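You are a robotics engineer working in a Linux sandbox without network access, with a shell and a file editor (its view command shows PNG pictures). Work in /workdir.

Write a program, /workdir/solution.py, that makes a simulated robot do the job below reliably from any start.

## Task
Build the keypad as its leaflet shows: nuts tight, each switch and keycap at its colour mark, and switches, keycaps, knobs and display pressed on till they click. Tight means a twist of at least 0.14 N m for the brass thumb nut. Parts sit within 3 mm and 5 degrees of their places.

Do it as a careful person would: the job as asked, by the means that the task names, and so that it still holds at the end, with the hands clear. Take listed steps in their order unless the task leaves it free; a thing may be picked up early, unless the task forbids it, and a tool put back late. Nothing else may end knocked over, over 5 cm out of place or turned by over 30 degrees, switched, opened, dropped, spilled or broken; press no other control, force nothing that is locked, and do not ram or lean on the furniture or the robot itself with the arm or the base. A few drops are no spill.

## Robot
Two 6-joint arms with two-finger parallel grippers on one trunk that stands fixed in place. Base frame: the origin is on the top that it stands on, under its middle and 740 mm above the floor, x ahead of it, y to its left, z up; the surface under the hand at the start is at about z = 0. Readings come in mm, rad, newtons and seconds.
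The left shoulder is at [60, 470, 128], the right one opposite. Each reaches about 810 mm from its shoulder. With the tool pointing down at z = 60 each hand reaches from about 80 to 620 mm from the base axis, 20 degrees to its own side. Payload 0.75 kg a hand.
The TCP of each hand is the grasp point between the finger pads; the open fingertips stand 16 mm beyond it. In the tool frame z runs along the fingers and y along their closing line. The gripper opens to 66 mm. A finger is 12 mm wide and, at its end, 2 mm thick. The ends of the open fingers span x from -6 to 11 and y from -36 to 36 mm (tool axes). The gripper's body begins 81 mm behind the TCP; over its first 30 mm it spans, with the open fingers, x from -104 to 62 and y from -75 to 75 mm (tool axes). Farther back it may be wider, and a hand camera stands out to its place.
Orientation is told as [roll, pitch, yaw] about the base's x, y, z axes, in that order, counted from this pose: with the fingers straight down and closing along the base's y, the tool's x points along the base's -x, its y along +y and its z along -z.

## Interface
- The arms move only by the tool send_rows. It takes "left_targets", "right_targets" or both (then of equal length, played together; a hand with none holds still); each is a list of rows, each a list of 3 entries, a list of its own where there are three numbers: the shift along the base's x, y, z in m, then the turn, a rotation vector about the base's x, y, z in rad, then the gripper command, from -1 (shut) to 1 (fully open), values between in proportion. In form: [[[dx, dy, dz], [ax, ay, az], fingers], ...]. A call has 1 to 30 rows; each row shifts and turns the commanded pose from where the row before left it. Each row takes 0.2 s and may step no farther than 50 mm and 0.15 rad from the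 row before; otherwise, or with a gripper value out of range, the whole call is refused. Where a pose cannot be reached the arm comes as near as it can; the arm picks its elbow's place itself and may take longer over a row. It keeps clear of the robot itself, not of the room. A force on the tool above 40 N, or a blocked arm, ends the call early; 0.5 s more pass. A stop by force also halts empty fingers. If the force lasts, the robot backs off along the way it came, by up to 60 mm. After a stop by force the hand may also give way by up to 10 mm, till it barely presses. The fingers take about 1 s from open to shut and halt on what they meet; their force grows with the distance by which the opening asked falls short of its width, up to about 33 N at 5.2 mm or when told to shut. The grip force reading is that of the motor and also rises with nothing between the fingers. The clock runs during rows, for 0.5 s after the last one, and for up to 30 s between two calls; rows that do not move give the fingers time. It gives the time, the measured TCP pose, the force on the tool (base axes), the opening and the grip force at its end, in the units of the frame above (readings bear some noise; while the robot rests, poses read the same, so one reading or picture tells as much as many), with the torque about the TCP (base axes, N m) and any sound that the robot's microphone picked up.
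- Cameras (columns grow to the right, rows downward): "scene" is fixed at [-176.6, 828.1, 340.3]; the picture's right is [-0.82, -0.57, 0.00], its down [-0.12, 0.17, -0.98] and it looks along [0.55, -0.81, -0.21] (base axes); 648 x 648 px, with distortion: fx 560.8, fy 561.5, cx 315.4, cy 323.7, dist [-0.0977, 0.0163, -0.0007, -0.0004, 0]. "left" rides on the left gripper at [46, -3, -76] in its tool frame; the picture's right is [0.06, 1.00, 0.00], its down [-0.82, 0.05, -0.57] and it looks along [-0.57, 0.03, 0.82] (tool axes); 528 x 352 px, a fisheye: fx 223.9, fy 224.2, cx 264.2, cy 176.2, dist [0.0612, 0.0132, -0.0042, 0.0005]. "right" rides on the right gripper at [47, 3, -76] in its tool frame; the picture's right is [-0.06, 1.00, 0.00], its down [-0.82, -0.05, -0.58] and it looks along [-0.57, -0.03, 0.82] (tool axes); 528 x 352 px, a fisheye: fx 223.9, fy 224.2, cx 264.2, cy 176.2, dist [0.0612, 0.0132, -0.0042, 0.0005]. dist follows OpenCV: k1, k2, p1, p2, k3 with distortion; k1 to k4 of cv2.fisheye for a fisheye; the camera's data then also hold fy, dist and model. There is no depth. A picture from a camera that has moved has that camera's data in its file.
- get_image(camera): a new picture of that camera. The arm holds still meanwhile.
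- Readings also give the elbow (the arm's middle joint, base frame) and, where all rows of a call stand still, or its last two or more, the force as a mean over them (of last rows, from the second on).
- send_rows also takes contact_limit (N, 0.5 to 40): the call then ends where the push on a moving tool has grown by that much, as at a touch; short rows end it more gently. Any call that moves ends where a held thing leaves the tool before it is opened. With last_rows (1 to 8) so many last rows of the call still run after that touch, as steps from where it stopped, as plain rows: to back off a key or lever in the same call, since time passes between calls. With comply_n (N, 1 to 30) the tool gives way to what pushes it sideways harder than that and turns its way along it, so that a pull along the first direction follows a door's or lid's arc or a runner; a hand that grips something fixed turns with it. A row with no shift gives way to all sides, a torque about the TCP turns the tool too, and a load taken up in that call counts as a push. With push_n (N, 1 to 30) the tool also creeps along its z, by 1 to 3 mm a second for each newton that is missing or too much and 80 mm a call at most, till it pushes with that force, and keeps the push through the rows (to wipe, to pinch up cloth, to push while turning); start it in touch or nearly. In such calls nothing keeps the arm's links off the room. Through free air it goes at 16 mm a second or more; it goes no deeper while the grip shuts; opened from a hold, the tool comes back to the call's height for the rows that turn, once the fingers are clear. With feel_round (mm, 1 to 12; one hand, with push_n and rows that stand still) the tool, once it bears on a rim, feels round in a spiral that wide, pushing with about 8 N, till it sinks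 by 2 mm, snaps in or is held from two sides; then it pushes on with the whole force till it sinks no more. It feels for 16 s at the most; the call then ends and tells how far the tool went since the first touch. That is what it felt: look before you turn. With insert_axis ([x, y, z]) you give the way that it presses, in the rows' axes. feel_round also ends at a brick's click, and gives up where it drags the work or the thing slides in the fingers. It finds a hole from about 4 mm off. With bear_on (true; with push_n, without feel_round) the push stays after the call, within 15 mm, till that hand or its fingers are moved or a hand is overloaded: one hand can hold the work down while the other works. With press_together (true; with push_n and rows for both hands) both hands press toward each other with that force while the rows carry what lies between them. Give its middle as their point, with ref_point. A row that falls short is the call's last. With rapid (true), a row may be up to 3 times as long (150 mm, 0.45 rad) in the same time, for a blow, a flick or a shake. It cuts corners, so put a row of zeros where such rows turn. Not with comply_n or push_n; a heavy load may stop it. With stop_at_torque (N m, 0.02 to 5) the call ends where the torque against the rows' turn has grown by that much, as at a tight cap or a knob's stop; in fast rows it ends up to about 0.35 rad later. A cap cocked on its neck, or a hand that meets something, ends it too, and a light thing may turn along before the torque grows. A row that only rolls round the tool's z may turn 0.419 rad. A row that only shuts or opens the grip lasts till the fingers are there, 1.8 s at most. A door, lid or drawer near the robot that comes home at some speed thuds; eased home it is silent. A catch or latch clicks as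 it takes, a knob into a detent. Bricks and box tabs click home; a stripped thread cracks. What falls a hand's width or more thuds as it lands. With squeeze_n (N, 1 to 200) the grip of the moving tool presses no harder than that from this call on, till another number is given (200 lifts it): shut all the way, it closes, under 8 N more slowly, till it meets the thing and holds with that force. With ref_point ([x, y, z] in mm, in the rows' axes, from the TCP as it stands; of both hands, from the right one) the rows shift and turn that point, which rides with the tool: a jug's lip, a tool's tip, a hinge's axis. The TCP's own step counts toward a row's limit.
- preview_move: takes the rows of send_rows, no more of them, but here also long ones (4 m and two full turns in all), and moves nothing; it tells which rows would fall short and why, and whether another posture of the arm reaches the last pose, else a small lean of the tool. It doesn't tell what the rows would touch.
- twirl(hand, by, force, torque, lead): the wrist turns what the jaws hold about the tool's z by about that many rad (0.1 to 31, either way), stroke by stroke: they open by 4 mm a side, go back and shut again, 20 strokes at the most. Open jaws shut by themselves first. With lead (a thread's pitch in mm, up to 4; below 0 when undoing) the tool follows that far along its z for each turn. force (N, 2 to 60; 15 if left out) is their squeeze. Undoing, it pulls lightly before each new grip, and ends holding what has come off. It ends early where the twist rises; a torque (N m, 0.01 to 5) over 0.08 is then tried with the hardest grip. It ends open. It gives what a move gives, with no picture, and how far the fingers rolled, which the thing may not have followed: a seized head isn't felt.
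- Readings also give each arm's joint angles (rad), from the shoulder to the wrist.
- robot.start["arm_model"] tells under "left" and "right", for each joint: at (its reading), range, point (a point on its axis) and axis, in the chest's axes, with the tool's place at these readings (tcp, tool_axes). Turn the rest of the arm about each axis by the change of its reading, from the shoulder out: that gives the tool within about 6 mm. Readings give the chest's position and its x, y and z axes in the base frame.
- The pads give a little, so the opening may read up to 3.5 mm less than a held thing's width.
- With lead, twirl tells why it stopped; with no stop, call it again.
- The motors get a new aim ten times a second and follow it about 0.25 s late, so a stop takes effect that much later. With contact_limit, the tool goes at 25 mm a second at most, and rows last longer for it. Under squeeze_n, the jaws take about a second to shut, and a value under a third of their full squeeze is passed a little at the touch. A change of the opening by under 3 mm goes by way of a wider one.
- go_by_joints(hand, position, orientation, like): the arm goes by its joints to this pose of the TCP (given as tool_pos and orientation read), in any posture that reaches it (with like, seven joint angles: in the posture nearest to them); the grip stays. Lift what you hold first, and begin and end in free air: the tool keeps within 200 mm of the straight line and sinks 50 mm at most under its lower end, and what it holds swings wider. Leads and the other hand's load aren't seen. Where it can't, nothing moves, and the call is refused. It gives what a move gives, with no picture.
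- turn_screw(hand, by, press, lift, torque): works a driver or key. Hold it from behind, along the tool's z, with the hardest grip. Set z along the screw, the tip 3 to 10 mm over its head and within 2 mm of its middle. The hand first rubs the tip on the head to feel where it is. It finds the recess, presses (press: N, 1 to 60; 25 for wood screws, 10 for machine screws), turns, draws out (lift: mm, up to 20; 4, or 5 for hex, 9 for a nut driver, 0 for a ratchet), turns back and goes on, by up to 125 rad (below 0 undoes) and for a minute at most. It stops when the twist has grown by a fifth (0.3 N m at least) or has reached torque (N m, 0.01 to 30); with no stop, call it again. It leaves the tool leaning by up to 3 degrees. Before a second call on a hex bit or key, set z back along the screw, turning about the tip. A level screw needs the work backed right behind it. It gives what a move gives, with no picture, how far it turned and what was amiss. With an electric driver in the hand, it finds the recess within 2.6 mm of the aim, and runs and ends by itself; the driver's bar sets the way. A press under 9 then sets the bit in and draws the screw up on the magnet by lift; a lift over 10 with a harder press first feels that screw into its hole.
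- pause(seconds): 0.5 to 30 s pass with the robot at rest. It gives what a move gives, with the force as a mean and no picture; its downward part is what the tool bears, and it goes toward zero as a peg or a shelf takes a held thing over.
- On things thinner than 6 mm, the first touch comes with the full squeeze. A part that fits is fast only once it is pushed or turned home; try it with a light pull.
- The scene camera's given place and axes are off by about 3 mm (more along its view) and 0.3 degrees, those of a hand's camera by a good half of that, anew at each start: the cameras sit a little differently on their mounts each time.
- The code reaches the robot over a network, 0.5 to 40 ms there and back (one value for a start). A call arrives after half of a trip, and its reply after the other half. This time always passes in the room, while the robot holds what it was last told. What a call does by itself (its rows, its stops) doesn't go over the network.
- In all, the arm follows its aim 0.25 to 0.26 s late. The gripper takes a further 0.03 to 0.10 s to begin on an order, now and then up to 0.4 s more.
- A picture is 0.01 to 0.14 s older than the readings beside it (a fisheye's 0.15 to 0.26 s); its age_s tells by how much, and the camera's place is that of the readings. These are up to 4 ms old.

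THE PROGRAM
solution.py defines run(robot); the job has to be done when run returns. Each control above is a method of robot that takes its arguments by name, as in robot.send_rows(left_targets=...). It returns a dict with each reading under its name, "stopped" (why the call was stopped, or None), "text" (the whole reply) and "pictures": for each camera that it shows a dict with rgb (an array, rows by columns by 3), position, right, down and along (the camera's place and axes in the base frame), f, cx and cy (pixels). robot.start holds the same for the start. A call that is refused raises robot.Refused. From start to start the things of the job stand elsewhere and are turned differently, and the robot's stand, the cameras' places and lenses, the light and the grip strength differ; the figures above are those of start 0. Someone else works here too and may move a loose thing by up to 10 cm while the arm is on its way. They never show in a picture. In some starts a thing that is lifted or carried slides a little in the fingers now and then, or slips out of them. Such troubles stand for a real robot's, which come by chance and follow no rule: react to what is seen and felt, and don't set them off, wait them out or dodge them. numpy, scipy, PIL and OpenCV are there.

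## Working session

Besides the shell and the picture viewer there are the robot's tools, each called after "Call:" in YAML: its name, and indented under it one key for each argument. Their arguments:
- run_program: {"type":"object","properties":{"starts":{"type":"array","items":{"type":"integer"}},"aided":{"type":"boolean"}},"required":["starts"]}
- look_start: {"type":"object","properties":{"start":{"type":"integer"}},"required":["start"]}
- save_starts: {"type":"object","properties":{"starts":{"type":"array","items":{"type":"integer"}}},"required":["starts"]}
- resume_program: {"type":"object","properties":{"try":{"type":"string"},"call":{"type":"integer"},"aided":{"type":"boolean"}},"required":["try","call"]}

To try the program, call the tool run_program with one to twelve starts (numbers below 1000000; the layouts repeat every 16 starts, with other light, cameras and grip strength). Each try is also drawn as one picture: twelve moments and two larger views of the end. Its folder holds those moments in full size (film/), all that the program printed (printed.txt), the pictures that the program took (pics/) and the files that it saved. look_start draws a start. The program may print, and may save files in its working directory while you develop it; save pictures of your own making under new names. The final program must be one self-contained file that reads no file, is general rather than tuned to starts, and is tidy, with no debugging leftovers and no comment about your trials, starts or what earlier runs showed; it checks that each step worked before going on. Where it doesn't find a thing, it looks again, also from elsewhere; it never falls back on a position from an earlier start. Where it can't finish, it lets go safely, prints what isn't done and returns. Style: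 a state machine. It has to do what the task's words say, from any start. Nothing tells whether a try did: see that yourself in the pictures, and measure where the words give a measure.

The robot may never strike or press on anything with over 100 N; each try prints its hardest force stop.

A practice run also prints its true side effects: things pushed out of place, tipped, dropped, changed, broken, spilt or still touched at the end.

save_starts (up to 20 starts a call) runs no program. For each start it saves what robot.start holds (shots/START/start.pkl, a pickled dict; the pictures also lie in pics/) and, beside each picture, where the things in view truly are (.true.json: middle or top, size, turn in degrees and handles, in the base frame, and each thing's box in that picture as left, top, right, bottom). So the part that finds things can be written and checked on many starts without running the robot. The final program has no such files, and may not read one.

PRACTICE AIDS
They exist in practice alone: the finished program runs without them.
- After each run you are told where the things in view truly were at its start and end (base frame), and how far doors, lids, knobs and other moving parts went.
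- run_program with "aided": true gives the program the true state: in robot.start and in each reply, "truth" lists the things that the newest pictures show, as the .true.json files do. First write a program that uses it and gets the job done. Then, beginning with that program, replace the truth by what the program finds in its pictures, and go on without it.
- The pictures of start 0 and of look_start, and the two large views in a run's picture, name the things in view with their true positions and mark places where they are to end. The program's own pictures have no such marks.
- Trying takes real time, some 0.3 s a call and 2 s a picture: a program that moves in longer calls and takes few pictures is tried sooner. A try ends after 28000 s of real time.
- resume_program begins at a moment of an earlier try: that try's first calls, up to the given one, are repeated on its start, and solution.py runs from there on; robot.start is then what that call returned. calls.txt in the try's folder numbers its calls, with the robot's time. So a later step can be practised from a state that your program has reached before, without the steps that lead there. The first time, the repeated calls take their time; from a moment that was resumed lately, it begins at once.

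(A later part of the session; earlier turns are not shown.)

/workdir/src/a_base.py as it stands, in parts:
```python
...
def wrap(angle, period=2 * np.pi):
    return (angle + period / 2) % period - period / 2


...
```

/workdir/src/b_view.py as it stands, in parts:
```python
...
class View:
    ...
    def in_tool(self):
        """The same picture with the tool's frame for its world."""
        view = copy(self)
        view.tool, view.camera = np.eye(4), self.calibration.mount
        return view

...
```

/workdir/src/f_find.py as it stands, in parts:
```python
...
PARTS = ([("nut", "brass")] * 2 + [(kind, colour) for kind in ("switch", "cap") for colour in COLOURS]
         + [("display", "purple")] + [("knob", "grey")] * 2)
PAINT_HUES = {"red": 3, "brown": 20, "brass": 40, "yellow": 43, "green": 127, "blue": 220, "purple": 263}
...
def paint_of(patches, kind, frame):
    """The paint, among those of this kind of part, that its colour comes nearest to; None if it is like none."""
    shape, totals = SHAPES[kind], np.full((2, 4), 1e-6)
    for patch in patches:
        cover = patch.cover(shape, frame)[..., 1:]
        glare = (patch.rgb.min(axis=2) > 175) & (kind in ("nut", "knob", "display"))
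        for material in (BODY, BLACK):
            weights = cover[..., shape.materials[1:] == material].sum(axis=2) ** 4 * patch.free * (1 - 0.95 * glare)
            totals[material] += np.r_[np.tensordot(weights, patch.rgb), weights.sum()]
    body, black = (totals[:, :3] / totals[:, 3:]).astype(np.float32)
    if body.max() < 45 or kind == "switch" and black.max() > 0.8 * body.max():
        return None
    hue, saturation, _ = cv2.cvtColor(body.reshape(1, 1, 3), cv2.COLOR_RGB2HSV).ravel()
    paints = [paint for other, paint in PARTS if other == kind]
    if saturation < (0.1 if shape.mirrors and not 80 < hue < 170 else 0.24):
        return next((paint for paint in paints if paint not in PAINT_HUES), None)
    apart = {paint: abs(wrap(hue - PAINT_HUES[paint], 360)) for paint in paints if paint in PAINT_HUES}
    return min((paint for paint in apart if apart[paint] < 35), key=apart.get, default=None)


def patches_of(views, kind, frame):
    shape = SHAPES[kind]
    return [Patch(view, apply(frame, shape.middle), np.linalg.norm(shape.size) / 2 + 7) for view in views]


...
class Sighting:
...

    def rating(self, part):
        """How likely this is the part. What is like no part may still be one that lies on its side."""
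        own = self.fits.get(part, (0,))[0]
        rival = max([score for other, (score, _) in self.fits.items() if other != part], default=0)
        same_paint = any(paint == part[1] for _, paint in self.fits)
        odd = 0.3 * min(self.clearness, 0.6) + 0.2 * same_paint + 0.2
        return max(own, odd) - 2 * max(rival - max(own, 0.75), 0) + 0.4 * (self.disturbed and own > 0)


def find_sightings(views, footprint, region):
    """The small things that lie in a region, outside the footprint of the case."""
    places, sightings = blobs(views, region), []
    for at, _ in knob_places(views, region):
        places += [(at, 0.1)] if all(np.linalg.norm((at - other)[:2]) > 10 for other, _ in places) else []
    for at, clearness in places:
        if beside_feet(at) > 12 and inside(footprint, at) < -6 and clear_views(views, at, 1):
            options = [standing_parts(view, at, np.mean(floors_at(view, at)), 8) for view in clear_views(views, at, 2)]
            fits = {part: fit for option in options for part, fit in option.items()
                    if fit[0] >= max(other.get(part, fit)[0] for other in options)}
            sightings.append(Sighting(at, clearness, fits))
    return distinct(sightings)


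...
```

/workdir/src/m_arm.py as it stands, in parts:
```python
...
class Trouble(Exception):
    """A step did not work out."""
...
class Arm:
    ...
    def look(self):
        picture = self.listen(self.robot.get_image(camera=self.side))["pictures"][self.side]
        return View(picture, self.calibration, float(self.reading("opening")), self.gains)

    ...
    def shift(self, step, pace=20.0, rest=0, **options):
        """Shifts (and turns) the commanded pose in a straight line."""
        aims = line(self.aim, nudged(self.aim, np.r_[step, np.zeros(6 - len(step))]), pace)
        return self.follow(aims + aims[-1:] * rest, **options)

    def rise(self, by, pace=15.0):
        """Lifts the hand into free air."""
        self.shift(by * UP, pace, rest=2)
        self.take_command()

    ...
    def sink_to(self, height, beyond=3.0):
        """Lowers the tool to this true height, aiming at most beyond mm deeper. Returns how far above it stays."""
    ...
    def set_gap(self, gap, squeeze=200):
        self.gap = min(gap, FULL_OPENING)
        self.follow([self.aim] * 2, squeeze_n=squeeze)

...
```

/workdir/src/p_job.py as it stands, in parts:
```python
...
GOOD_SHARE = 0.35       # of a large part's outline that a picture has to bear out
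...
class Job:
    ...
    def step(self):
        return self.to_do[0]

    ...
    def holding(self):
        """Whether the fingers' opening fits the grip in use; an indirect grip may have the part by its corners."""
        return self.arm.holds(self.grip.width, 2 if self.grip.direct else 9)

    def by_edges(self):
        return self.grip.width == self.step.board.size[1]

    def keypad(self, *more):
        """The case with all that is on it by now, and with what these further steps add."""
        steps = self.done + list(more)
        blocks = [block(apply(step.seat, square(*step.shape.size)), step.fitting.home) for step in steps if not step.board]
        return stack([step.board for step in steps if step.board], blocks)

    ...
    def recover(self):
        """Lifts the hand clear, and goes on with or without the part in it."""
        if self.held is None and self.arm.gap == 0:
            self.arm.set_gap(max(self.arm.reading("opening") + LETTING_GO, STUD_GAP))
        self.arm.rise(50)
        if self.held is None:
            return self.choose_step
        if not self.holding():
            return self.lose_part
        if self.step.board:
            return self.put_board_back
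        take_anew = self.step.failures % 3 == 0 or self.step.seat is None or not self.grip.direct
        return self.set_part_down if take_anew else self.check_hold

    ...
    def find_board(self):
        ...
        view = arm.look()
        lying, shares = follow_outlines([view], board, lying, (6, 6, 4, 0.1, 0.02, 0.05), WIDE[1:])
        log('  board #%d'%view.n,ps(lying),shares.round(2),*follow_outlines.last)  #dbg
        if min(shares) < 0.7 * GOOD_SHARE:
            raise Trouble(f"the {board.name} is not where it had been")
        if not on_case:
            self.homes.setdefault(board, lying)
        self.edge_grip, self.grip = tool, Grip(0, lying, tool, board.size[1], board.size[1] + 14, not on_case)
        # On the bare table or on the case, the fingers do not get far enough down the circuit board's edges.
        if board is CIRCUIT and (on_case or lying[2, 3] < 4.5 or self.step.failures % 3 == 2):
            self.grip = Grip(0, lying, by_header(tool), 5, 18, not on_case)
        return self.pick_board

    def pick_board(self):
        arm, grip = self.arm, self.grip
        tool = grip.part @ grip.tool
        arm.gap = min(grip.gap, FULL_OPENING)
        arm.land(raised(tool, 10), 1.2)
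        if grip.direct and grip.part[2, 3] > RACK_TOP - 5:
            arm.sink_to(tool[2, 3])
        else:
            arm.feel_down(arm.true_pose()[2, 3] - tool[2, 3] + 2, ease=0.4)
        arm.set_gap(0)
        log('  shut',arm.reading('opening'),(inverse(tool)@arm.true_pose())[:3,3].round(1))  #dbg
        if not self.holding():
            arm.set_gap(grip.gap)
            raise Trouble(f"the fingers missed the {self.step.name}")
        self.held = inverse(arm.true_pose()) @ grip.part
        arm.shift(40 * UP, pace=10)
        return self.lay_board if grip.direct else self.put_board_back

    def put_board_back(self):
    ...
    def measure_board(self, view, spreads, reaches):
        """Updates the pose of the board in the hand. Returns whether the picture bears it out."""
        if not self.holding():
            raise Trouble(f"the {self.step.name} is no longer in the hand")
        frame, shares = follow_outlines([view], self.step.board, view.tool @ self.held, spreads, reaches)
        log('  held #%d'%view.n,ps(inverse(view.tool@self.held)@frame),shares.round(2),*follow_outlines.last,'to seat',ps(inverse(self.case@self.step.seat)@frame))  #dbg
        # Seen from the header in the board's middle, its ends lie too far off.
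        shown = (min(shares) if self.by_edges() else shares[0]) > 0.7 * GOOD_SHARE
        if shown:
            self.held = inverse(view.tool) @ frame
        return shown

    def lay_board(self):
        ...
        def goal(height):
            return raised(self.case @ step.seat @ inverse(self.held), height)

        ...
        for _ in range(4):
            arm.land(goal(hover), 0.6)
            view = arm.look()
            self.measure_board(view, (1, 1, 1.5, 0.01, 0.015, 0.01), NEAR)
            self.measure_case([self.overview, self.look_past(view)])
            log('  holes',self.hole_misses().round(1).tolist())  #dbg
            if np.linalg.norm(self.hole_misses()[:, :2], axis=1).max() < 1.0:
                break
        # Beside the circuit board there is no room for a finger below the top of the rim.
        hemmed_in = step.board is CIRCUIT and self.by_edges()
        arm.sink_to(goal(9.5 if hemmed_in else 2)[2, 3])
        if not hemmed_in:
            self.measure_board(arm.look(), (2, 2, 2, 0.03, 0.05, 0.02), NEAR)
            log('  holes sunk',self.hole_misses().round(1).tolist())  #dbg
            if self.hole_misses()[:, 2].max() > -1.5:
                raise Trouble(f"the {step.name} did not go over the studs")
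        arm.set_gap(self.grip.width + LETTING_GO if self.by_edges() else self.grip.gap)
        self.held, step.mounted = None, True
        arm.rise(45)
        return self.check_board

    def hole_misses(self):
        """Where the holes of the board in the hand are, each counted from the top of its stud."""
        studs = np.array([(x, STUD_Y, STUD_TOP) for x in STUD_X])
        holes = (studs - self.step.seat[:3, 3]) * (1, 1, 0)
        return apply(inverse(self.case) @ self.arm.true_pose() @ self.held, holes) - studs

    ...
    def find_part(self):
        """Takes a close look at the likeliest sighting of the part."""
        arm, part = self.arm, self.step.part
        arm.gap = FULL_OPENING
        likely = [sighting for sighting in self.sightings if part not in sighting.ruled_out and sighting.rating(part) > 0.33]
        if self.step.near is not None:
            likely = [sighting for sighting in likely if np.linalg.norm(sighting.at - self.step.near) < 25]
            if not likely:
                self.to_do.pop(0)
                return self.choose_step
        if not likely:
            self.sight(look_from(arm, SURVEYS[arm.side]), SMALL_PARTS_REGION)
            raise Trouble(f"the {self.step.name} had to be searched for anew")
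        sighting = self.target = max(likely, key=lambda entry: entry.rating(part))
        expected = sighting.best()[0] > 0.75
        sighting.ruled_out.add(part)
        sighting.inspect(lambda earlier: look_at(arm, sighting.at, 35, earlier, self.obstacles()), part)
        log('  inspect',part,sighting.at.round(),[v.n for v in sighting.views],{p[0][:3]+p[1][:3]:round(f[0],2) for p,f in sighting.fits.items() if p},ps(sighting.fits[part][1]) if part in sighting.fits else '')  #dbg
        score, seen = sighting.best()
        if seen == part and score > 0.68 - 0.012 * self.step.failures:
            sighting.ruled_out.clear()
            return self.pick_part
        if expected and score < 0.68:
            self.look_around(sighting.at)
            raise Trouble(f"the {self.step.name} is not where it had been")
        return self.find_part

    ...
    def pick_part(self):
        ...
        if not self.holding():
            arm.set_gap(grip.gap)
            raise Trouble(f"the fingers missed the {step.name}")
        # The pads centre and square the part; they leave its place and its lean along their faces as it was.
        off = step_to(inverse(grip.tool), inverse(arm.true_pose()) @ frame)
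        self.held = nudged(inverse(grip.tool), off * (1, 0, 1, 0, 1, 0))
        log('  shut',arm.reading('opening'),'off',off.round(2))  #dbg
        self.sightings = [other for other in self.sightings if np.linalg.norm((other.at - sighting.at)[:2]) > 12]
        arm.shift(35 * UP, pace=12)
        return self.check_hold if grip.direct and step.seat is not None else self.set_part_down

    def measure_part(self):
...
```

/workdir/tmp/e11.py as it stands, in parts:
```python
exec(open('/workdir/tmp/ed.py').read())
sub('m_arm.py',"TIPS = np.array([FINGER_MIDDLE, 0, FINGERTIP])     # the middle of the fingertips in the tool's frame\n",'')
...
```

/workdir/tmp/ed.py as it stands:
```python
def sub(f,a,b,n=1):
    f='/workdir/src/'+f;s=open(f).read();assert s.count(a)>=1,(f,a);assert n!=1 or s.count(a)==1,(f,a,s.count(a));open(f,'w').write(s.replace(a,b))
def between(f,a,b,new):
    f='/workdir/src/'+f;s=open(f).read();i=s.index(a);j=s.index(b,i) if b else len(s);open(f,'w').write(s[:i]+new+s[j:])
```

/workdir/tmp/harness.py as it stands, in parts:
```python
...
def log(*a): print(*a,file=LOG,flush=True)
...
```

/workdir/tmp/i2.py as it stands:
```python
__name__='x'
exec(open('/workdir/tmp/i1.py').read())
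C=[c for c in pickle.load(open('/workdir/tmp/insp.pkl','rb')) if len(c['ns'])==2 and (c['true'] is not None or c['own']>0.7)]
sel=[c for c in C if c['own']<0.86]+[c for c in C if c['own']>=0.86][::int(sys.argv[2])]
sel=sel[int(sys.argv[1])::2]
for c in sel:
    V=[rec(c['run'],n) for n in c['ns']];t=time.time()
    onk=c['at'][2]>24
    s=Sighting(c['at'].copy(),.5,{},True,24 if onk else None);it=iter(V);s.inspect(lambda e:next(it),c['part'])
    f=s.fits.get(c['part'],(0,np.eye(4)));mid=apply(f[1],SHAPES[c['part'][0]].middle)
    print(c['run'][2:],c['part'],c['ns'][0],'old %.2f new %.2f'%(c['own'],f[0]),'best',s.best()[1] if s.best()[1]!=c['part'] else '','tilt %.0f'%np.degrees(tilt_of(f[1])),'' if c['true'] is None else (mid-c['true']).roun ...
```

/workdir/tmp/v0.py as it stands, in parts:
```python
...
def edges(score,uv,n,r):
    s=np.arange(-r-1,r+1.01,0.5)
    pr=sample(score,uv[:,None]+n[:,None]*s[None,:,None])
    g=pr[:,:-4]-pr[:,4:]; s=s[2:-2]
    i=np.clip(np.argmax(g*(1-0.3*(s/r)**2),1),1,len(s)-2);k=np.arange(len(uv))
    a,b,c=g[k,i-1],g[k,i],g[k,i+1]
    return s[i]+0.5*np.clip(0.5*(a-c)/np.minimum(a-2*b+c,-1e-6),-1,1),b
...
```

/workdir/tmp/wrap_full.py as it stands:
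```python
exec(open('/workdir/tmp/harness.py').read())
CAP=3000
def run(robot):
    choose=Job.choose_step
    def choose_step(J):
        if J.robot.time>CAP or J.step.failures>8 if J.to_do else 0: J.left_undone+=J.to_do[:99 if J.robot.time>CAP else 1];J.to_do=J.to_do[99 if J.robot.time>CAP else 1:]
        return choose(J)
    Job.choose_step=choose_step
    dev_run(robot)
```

```bash
cd /workdir; cp -r src tmp/src_ctx14a; cat > tmp/e12.py <<'EOF'
exec(open('/workdir/tmp/ed.py').read())
# 1 header grip always
sub('p_job','''    def by_edges(self):
        return self.grip.width == self.step.board.size[1]

''','')
sub('p_job','''        # On the bare table or on the case, the fingers do not get far enough down the circuit board's edges.
        if board is CIRCUIT and (on_case or lying[2, 3] < 4.5 or self.step.failures % 3 == 2):
''','''        # Inside the case's rim there is no room for a finger beside the circuit board.
        if board is CIRCUIT:
''')
sub('p_job','''        shown = (min(shares) if self.by_edges() else shares[0]) > 0.7 * GOOD_SHARE
''','''        shown = (shares[0] if self.step.board is CIRCUIT else min(shares)) > 0.7 * GOOD_SHARE
''')
between('p_job','''        # Beside the circuit board there is no room for a finger below''','''        self.held, step.mounted = None, True
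        arm.rise(45)
        return self.check_board''','''        arm.sink_to(goal(2)[2, 3])
        self.measure_board(arm.look(), (2, 2, 2, 0.03, 0.05, 0.02), NEAR)
        log('  holes sunk',self.hole_misses().round(1).tolist())  #dbg
        if self.hole_misses()[:, 2].max() > -1.5:
            raise Trouble(f"the {step.name} did not go over the studs")
        arm.set_gap(self.grip.gap if step.board is CIRCUIT else self.grip.width + LETTING_GO)
''')
# 2 paint
between('f_find','''    if body.max() < 45 or kind == "switch"''','''

def patches_of''','''    if body.max() < 45 or kind == "switch" and black.max() > 0.8 * body.max():
        return None
    hue, saturation, _ = cv2.cvtColor(body.reshape(1, 1, 3), cv2.COLOR_RGB2HSV).ravel()
    paints = [paint for other, paint in PARTS if other == kind]
    if saturation < (0.1 if shape.mirrors and not 80 < hue < 170 else 0.24):
        paint = next((paint for paint in paints if paint not in PAINT_HUES), None)
    else:
        apart = {paint: abs(wrap(hue - PAINT_HUES[paint], 360)) for paint in paints if paint in PAINT_HUES}
        paint = min((paint for paint in apart if apart[paint] < 35), key=apart.get, default=None)
    return paint if paint and body.max() > (PAINTS[paint][1] + 0.08) * max(PAINTS[paint][0]) else None
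''')
# 3 claims
between('f_find','''    def rating(self, part):''','''        same_paint =''','''    def rating(self, part, taken_for):
        """How likely this is the part. What is like no part may still be one that lies on its side."""
        own = self.fits.get(part, (0,))[0]
        rival = self.fits[taken_for][0] if taken_for else 0
''')
sub('f_find','''def find_sightings(views''','''def shared_out(sightings, parts):
    """The part that each sighting is taken for, if each of these parts goes to the one that is most like it."""
    parts, taken_for = list(parts), {}
    matches = [(score, sighting, part) for sighting in sightings for part, (score, _) in sighting.fits.items()]
    for _, sighting, part in sorted(matches, key=first, reverse=True):
        if part in parts and sighting not in taken_for:
            parts.remove(part)
            taken_for[sighting] = part
    return taken_for


def find_sightings(views''')
sub('p_job','''        likely = [sighting for sighting in self.sightings if part not in sighting.ruled_out and sighting.rating(part) > 0.33]
''','''        loose = [step.part for step in self.to_do + self.left_undone if step.seat is not None]
        taken_for = shared_out(self.sightings, loose)
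        ratings = {sighting: sighting.rating(part, taken_for.get(sighting)) for sighting in self.sightings}
        likely = [sighting for sighting in self.sightings if part not in sighting.ruled_out and ratings[sighting] > 0.33]
''')
sub('p_job','''max(likely, key=lambda entry: entry.rating(part))''','''max(likely, key=ratings.get)''')
# 4 holding after the lift
sub('p_job','''        arm.shift(40 * UP, pace=10)
''','''        arm.shift(40 * UP, pace=10)
        self.check_holding()
''')
sub('p_job','''        arm.shift(35 * UP, pace=12)
''','''        arm.shift(35 * UP, pace=12)
        self.check_holding()
''')
sub('p_job','''    def keypad(self, *more):''','''    def check_holding(self):
        if not self.holding():
            raise Trouble(f"the {self.step.name} is no longer in the hand")

    def keypad(self, *more):''')
sub('p_job','''        if not self.holding():
            raise Trouble(f"the {self.step.name} is no longer in the hand")
        frame, shares = follow''','''        self.check_holding()
        frame, shares = follow''')
sub('p_job','''        if not self.holding():
            raise Trouble(f"the {step.name} is no longer in the hand")
        view = arm.look().in_tool()''','''        self.check_holding()
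        view = arm.look().in_tool()''')
sub('p_job','''        if not self.holding():
            raise Trouble(f"the {self.step.name} is no longer in the hand")
        return self.start_nut''','''        self.check_holding()
        return self.start_nut''')
EOF
cat tmp/ed.py; python3 tmp/e12.py; grep -n "rating\|by_edges\|hemmed" src/* tmp/mock.py tmp/i2.py; sed -n '/def lay_board/,/def hole_misses/p' src/p_job.py; sed -n '/^def paint_of/,/^def patches_of/p' src/f_find.py
```

```text
def sub(f,a,b,n=1):
    f='/workdir/src/'+f;s=open(f).read();assert s.count(a)>=1,(f,a);assert n!=1 or s.count(a)==1,(f,a,s.count(a));open(f,'w').write(s.replace(a,b))
def between(f,a,b,new):
    f='/workdir/src/'+f;s=open(f).read();i=s.index(a);j=s.index(b,i) if b else len(s);open(f,'w').write(s[:i]+new+s[j:])
src/f_find.py:230:    def rating(self, part):
src/p_job.py:93:    def by_edges(self):
src/p_job.py:440:        shown = (min(shares) if self.by_edges() else shares[0]) > 0.7 * GOOD_SHARE
src/p_job.py:467:        hemmed_in = step.board is CIRCUIT and self.by_edges()
src/p_job.py:468:        arm.sink_to(goal(9.5 if hemmed_in else 2)[2, 3])
src/p_job.py:469:        if not hemmed_in:
src/p_job.py:474:        arm.set_gap(self.grip.width + LETTING_GO if self.by_edges() else self.grip.gap)
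src/p_job.py:510:        likely = [sighting for sighting in self.sightings if part not in sighting.ruled_out and sighting.rating(part) > 0.33]
src/p_job.py:519:        sighting = self.target = max(likely, key=lambda entry: entry.rating(part))
    def lay_board(self):
        """Lowers the board over the studs and lets go above its seat, for it to slide down them."""
        arm, step = self.arm, self.step

        def goal(height):
            return raised(self.case @ step.seat @ inverse(self.held), height)

        arm.arrive(goal(38), pace=30)
        view = arm.look()
        if not (self.measure_board(view, (2, 2, 2, 0.03, 0.03, 0.02), NEAR)
                or self.measure_board(view, (6, 6, 6, 0.1, 0.1, 0.05), (20,) + WIDE)):
            raise Trouble(f"the {step.name} has shifted in the fingers")
        hover = STUD_TOP - step.seat[2, 3] + 5
        for _ in range(4):
            arm.land(goal(hover), 0.6)
            view = arm.look()
            self.measure_board(view, (1, 1, 1.5, 0.01, 0.015, 0.01), NEAR)
            self.measure_case([self.overview, self.look_past(view)])
            log('  holes',self.hole_misses().round(1).tolist())  #dbg
            if np.linalg.norm(self.hole_misses()[:, :2], axis=1).max() < 1.0:
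                break
        # Beside the circuit board there is no room for a finger below the top of the rim.
        hemmed_in = step.board is CIRCUIT and self.by_edges()
        arm.sink_to(goal(9.5 if hemmed_in else 2)[2, 3])
        if not hemmed_in:
            self.measure_board(arm.look(), (2, 2, 2, 0.03, 0.05, 0.02), NEAR)
            log('  holes sunk',self.hole_misses().round(1).tolist())  #dbg
            if self.hole_misses()[:, 2].max() > -1.5:
                raise Trouble(f"the {step.name} did not go over the studs")
        arm.set_gap(self.grip.width + LETTING_GO if self.by_edges() else self.grip.gap)
        self.held, step.mounted = None, True
        arm.rise(45)
        return self.check_board

    def hole_misses(self):
def paint_of(patches, kind, frame):
    """The paint, among those of this kind of part, that its colour comes nearest to; None if it is like none."""
    shape, totals = SHAPES[kind], np.full((2, 4), 1e-6)
    for patch in patches:
        cover = patch.cover(shape, frame)[..., 1:]
        glare = (patch.rgb.min(axis=2) > 175) & (kind in ("nut", "knob", "display"))
        for material in (BODY, BLACK):
            weights = cover[..., shape.materials[1:] == material].sum(axis=2) ** 4 * patch.free * (1 - 0.95 * glare)
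            totals[material] += np.r_[np.tensordot(weights, patch.rgb), weights.sum()]
    body, black = (totals[:, :3] / totals[:, 3:]).astype(np.float32)
    if body.max() < 45 or kind == "switch" and black.max() > 0.8 * body.max():
        return None
    hue, saturation, _ = cv2.cvtColor(body.reshape(1, 1, 3), cv2.COLOR_RGB2HSV).ravel()
    paints = [paint for other, paint in PARTS if other == kind]
    if saturation < (0.1 if shape.mirrors and not 80 < hue < 170 else 0.24):
        return next((paint for paint in paints if paint not in PAINT_HUES), None)
    apart = {paint: abs(wrap(hue - PAINT_HUES[paint], 360)) for paint in paints if paint in PAINT_HUES}
    return min((paint for paint in apart if apart[paint] < 35), key=apart.get, default=None)


def patches_of(views, kind, frame):Traceback (most recent call last):
  File "/workdir/tmp/e12.py", line 3, in <module>
    sub('p_job','''    def by_edges(self):
    ~~~^^^^^^^^^^^^^^^^^^^^^^^^^^^^^^^^^^^
            return self.grip.width == self.step.board.size[1]
            ^^^^^^^^^^^^^^^^^^^^^^^^^^^^^^^^^^^^^^^^^^^^^^^^^
    
    
    ''','')
    ^^^^^^^
  File "<string>", line 2, in sub
FileNotFoundError: [Errno 2] No such file or directory: '/workdir/src/p_job'
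```

```bash
cd /workdir; sed -i "s#f='/workdir/src/'+f;#f='/workdir/src/'+f.replace('.py','')+'.py';#" tmp/ed.py; python3 tmp/e12.py; grep -n "rating\|by_edges\|hemmed\|check_holding" src/* tmp/mock.py tmp/i2.py; cat tmp/i2.py | head -50
```

```text
src/f_find.py:232:    def rating(self, part, taken_for):
src/p_job.py:93:    def check_holding(self):
src/p_job.py:422:        self.check_holding()
src/p_job.py:437:        self.check_holding()
src/p_job.py:510:        ratings = {sighting: sighting.rating(part, taken_for.get(sighting)) for sighting in self.sightings}
src/p_job.py:511:        likely = [sighting for sighting in self.sightings if part not in sighting.ruled_out and ratings[sighting] > 0.33]
src/p_job.py:520:        sighting = self.target = max(likely, key=ratings.get)
src/p_job.py:583:        self.check_holding()
src/p_job.py:589:        self.check_holding()
src/p_job.py:663:        self.check_holding()
__name__='x'
exec(open('/workdir/tmp/i1.py').read())
C=[c for c in pickle.load(open('/workdir/tmp/insp.pkl','rb')) if len(c['ns'])==2 and (c['true'] is not None or c['own']>0.7)]
sel=[c for c in C if c['own']<0.86]+[c for c in C if c['own']>=0.86][::int(sys.argv[2])]
sel=sel[int(sys.argv[1])::2]
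for c in sel:
    V=[rec(c['run'],n) for n in c['ns']];t=time.time()
    onk=c['at'][2]>24
    s=Sighting(c['at'].copy(),.5,{},True,24 if onk else None);it=iter(V);s.inspect(lambda e:next(it),c['part'])
    f=s.fits.get(c['part'],(0,np.eye(4)));mid=apply(f[1],SHAPES[c['part'][0]].middle)
    print(c['run'][2:],c['part'],c['ns'][0],'old %.2f new %.2f'%(c['own'],f[0]),'best',s.best()[1] if s.best()[1]!=c['part'] else '','tilt %.0f'%np.degrees(tilt_of(f[1])),'' if c['true'] is None else (mid-c['true']).round(),'%.1fs'%(time.time()-t),flush=True)
```

```bash
cd /workdir; (timeout 500 python3 tmp/i2.py 0 8 > /tmp/i2a.txt 2>&1 &) ; timeout 500 python3 tmp/mock.py 1 2>&1 | tail -5; tail -3 /tmp/mock_start1/log.txt; sleep 5; cat /tmp/i2a.txt
```

```text
trouble in pick_part: the red switch has moved
trouble in press_part: the grey knob did not go in
trouble in press_part: the grey knob did not go in
trouble in press_part: the grey knob did not go in
the keypad is built
DONE grey knob failures 1
finish  #703 t=1084 cpu=88 wall=92
END 1093.4000000000829
8_start32 ('switch', 'brown') 352 old 0.79 new 0.79 best  tilt 96 [-4.  0. -1.] 7.1s
8_start34 ('knob', 'grey') 580 old 0.84 new 0.87 best  tilt 9  2.7s
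8_start36 ('knob', 'grey') 307 old 0.85 new 0.86 best  tilt 0  3.2s
8_start36 ('switch', 'red') 522 old 0.84 new 0.84 best  tilt 78 [-2. -7. -0.] 5.9s
8_start39 ('knob', 'grey') 542 old 0.77 new 0.77 best  tilt 10  4.2s
8_start40 ('knob', 'grey') 223 old 0.78 new 0.79 best  tilt 4  3.5s
8_start47 ('knob', 'grey') 521 old 0.83 new 0.85 best  tilt 4  3.0s
9_start48 ('switch', 'blue') 926 old 0.84 new 0.84 best  tilt 95 [-4. -1. -1.] 8.0s
9_start51 ('nut', 'brass') 515 old 0.40 new 0.67 best  tilt 91 [-4.  3.  1.] 3.2s
9_start51 ('nut', 'brass') 607 old 0.42 new 0.67 best  tilt 89 [-4.  3. -1.] 4.2s
9_start52 ('switch', 'green') 668 old 0.77 new 0.76 best  tilt 84 [-0. -5. -0.] 5.6s
9_start52 ('knob', 'grey') 1276 old 0.75 new 0.74 best  tilt 6  3.7s
9_start56 ('switch', 'brown') 623 old 0.81 new 0.81 best  tilt 96 [-6.  2. -2.] 5.0s
9_start57 ('switch', 'blue') 573 old 0.81 new 0.81 best  tilt 75 [ 7. -2. -1.] 7.1s
9_start57 ('switch', 'brown') 1596 old 0.00 new 0.00 best ('cap', 'red') tilt 0 [-362.    7.  -26.] 5.8s
9_start59 ('nut', 'brass') 369 old 0.41 new 0.76 best  tilt 88 [-2.  2. -1.] 3.4s
9_start60 ('switch', 'yellow') 911 old 0.74 new 0.74 best  tilt 76 [-1. -1. -0.] 7.2s
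9_start61 ('switch', 'red') 489 old 0.83 new 0.83 best  tilt 98 [ 8. -1. -1.] 6.5s
8_start35 ('display', 'purple') 643 old 1.01 new 1.01 best  tilt 1  4.4s
```

```bash
cd /workdir; cp tmp/wrap_full.py solution.py
```

```text
(no output)
```

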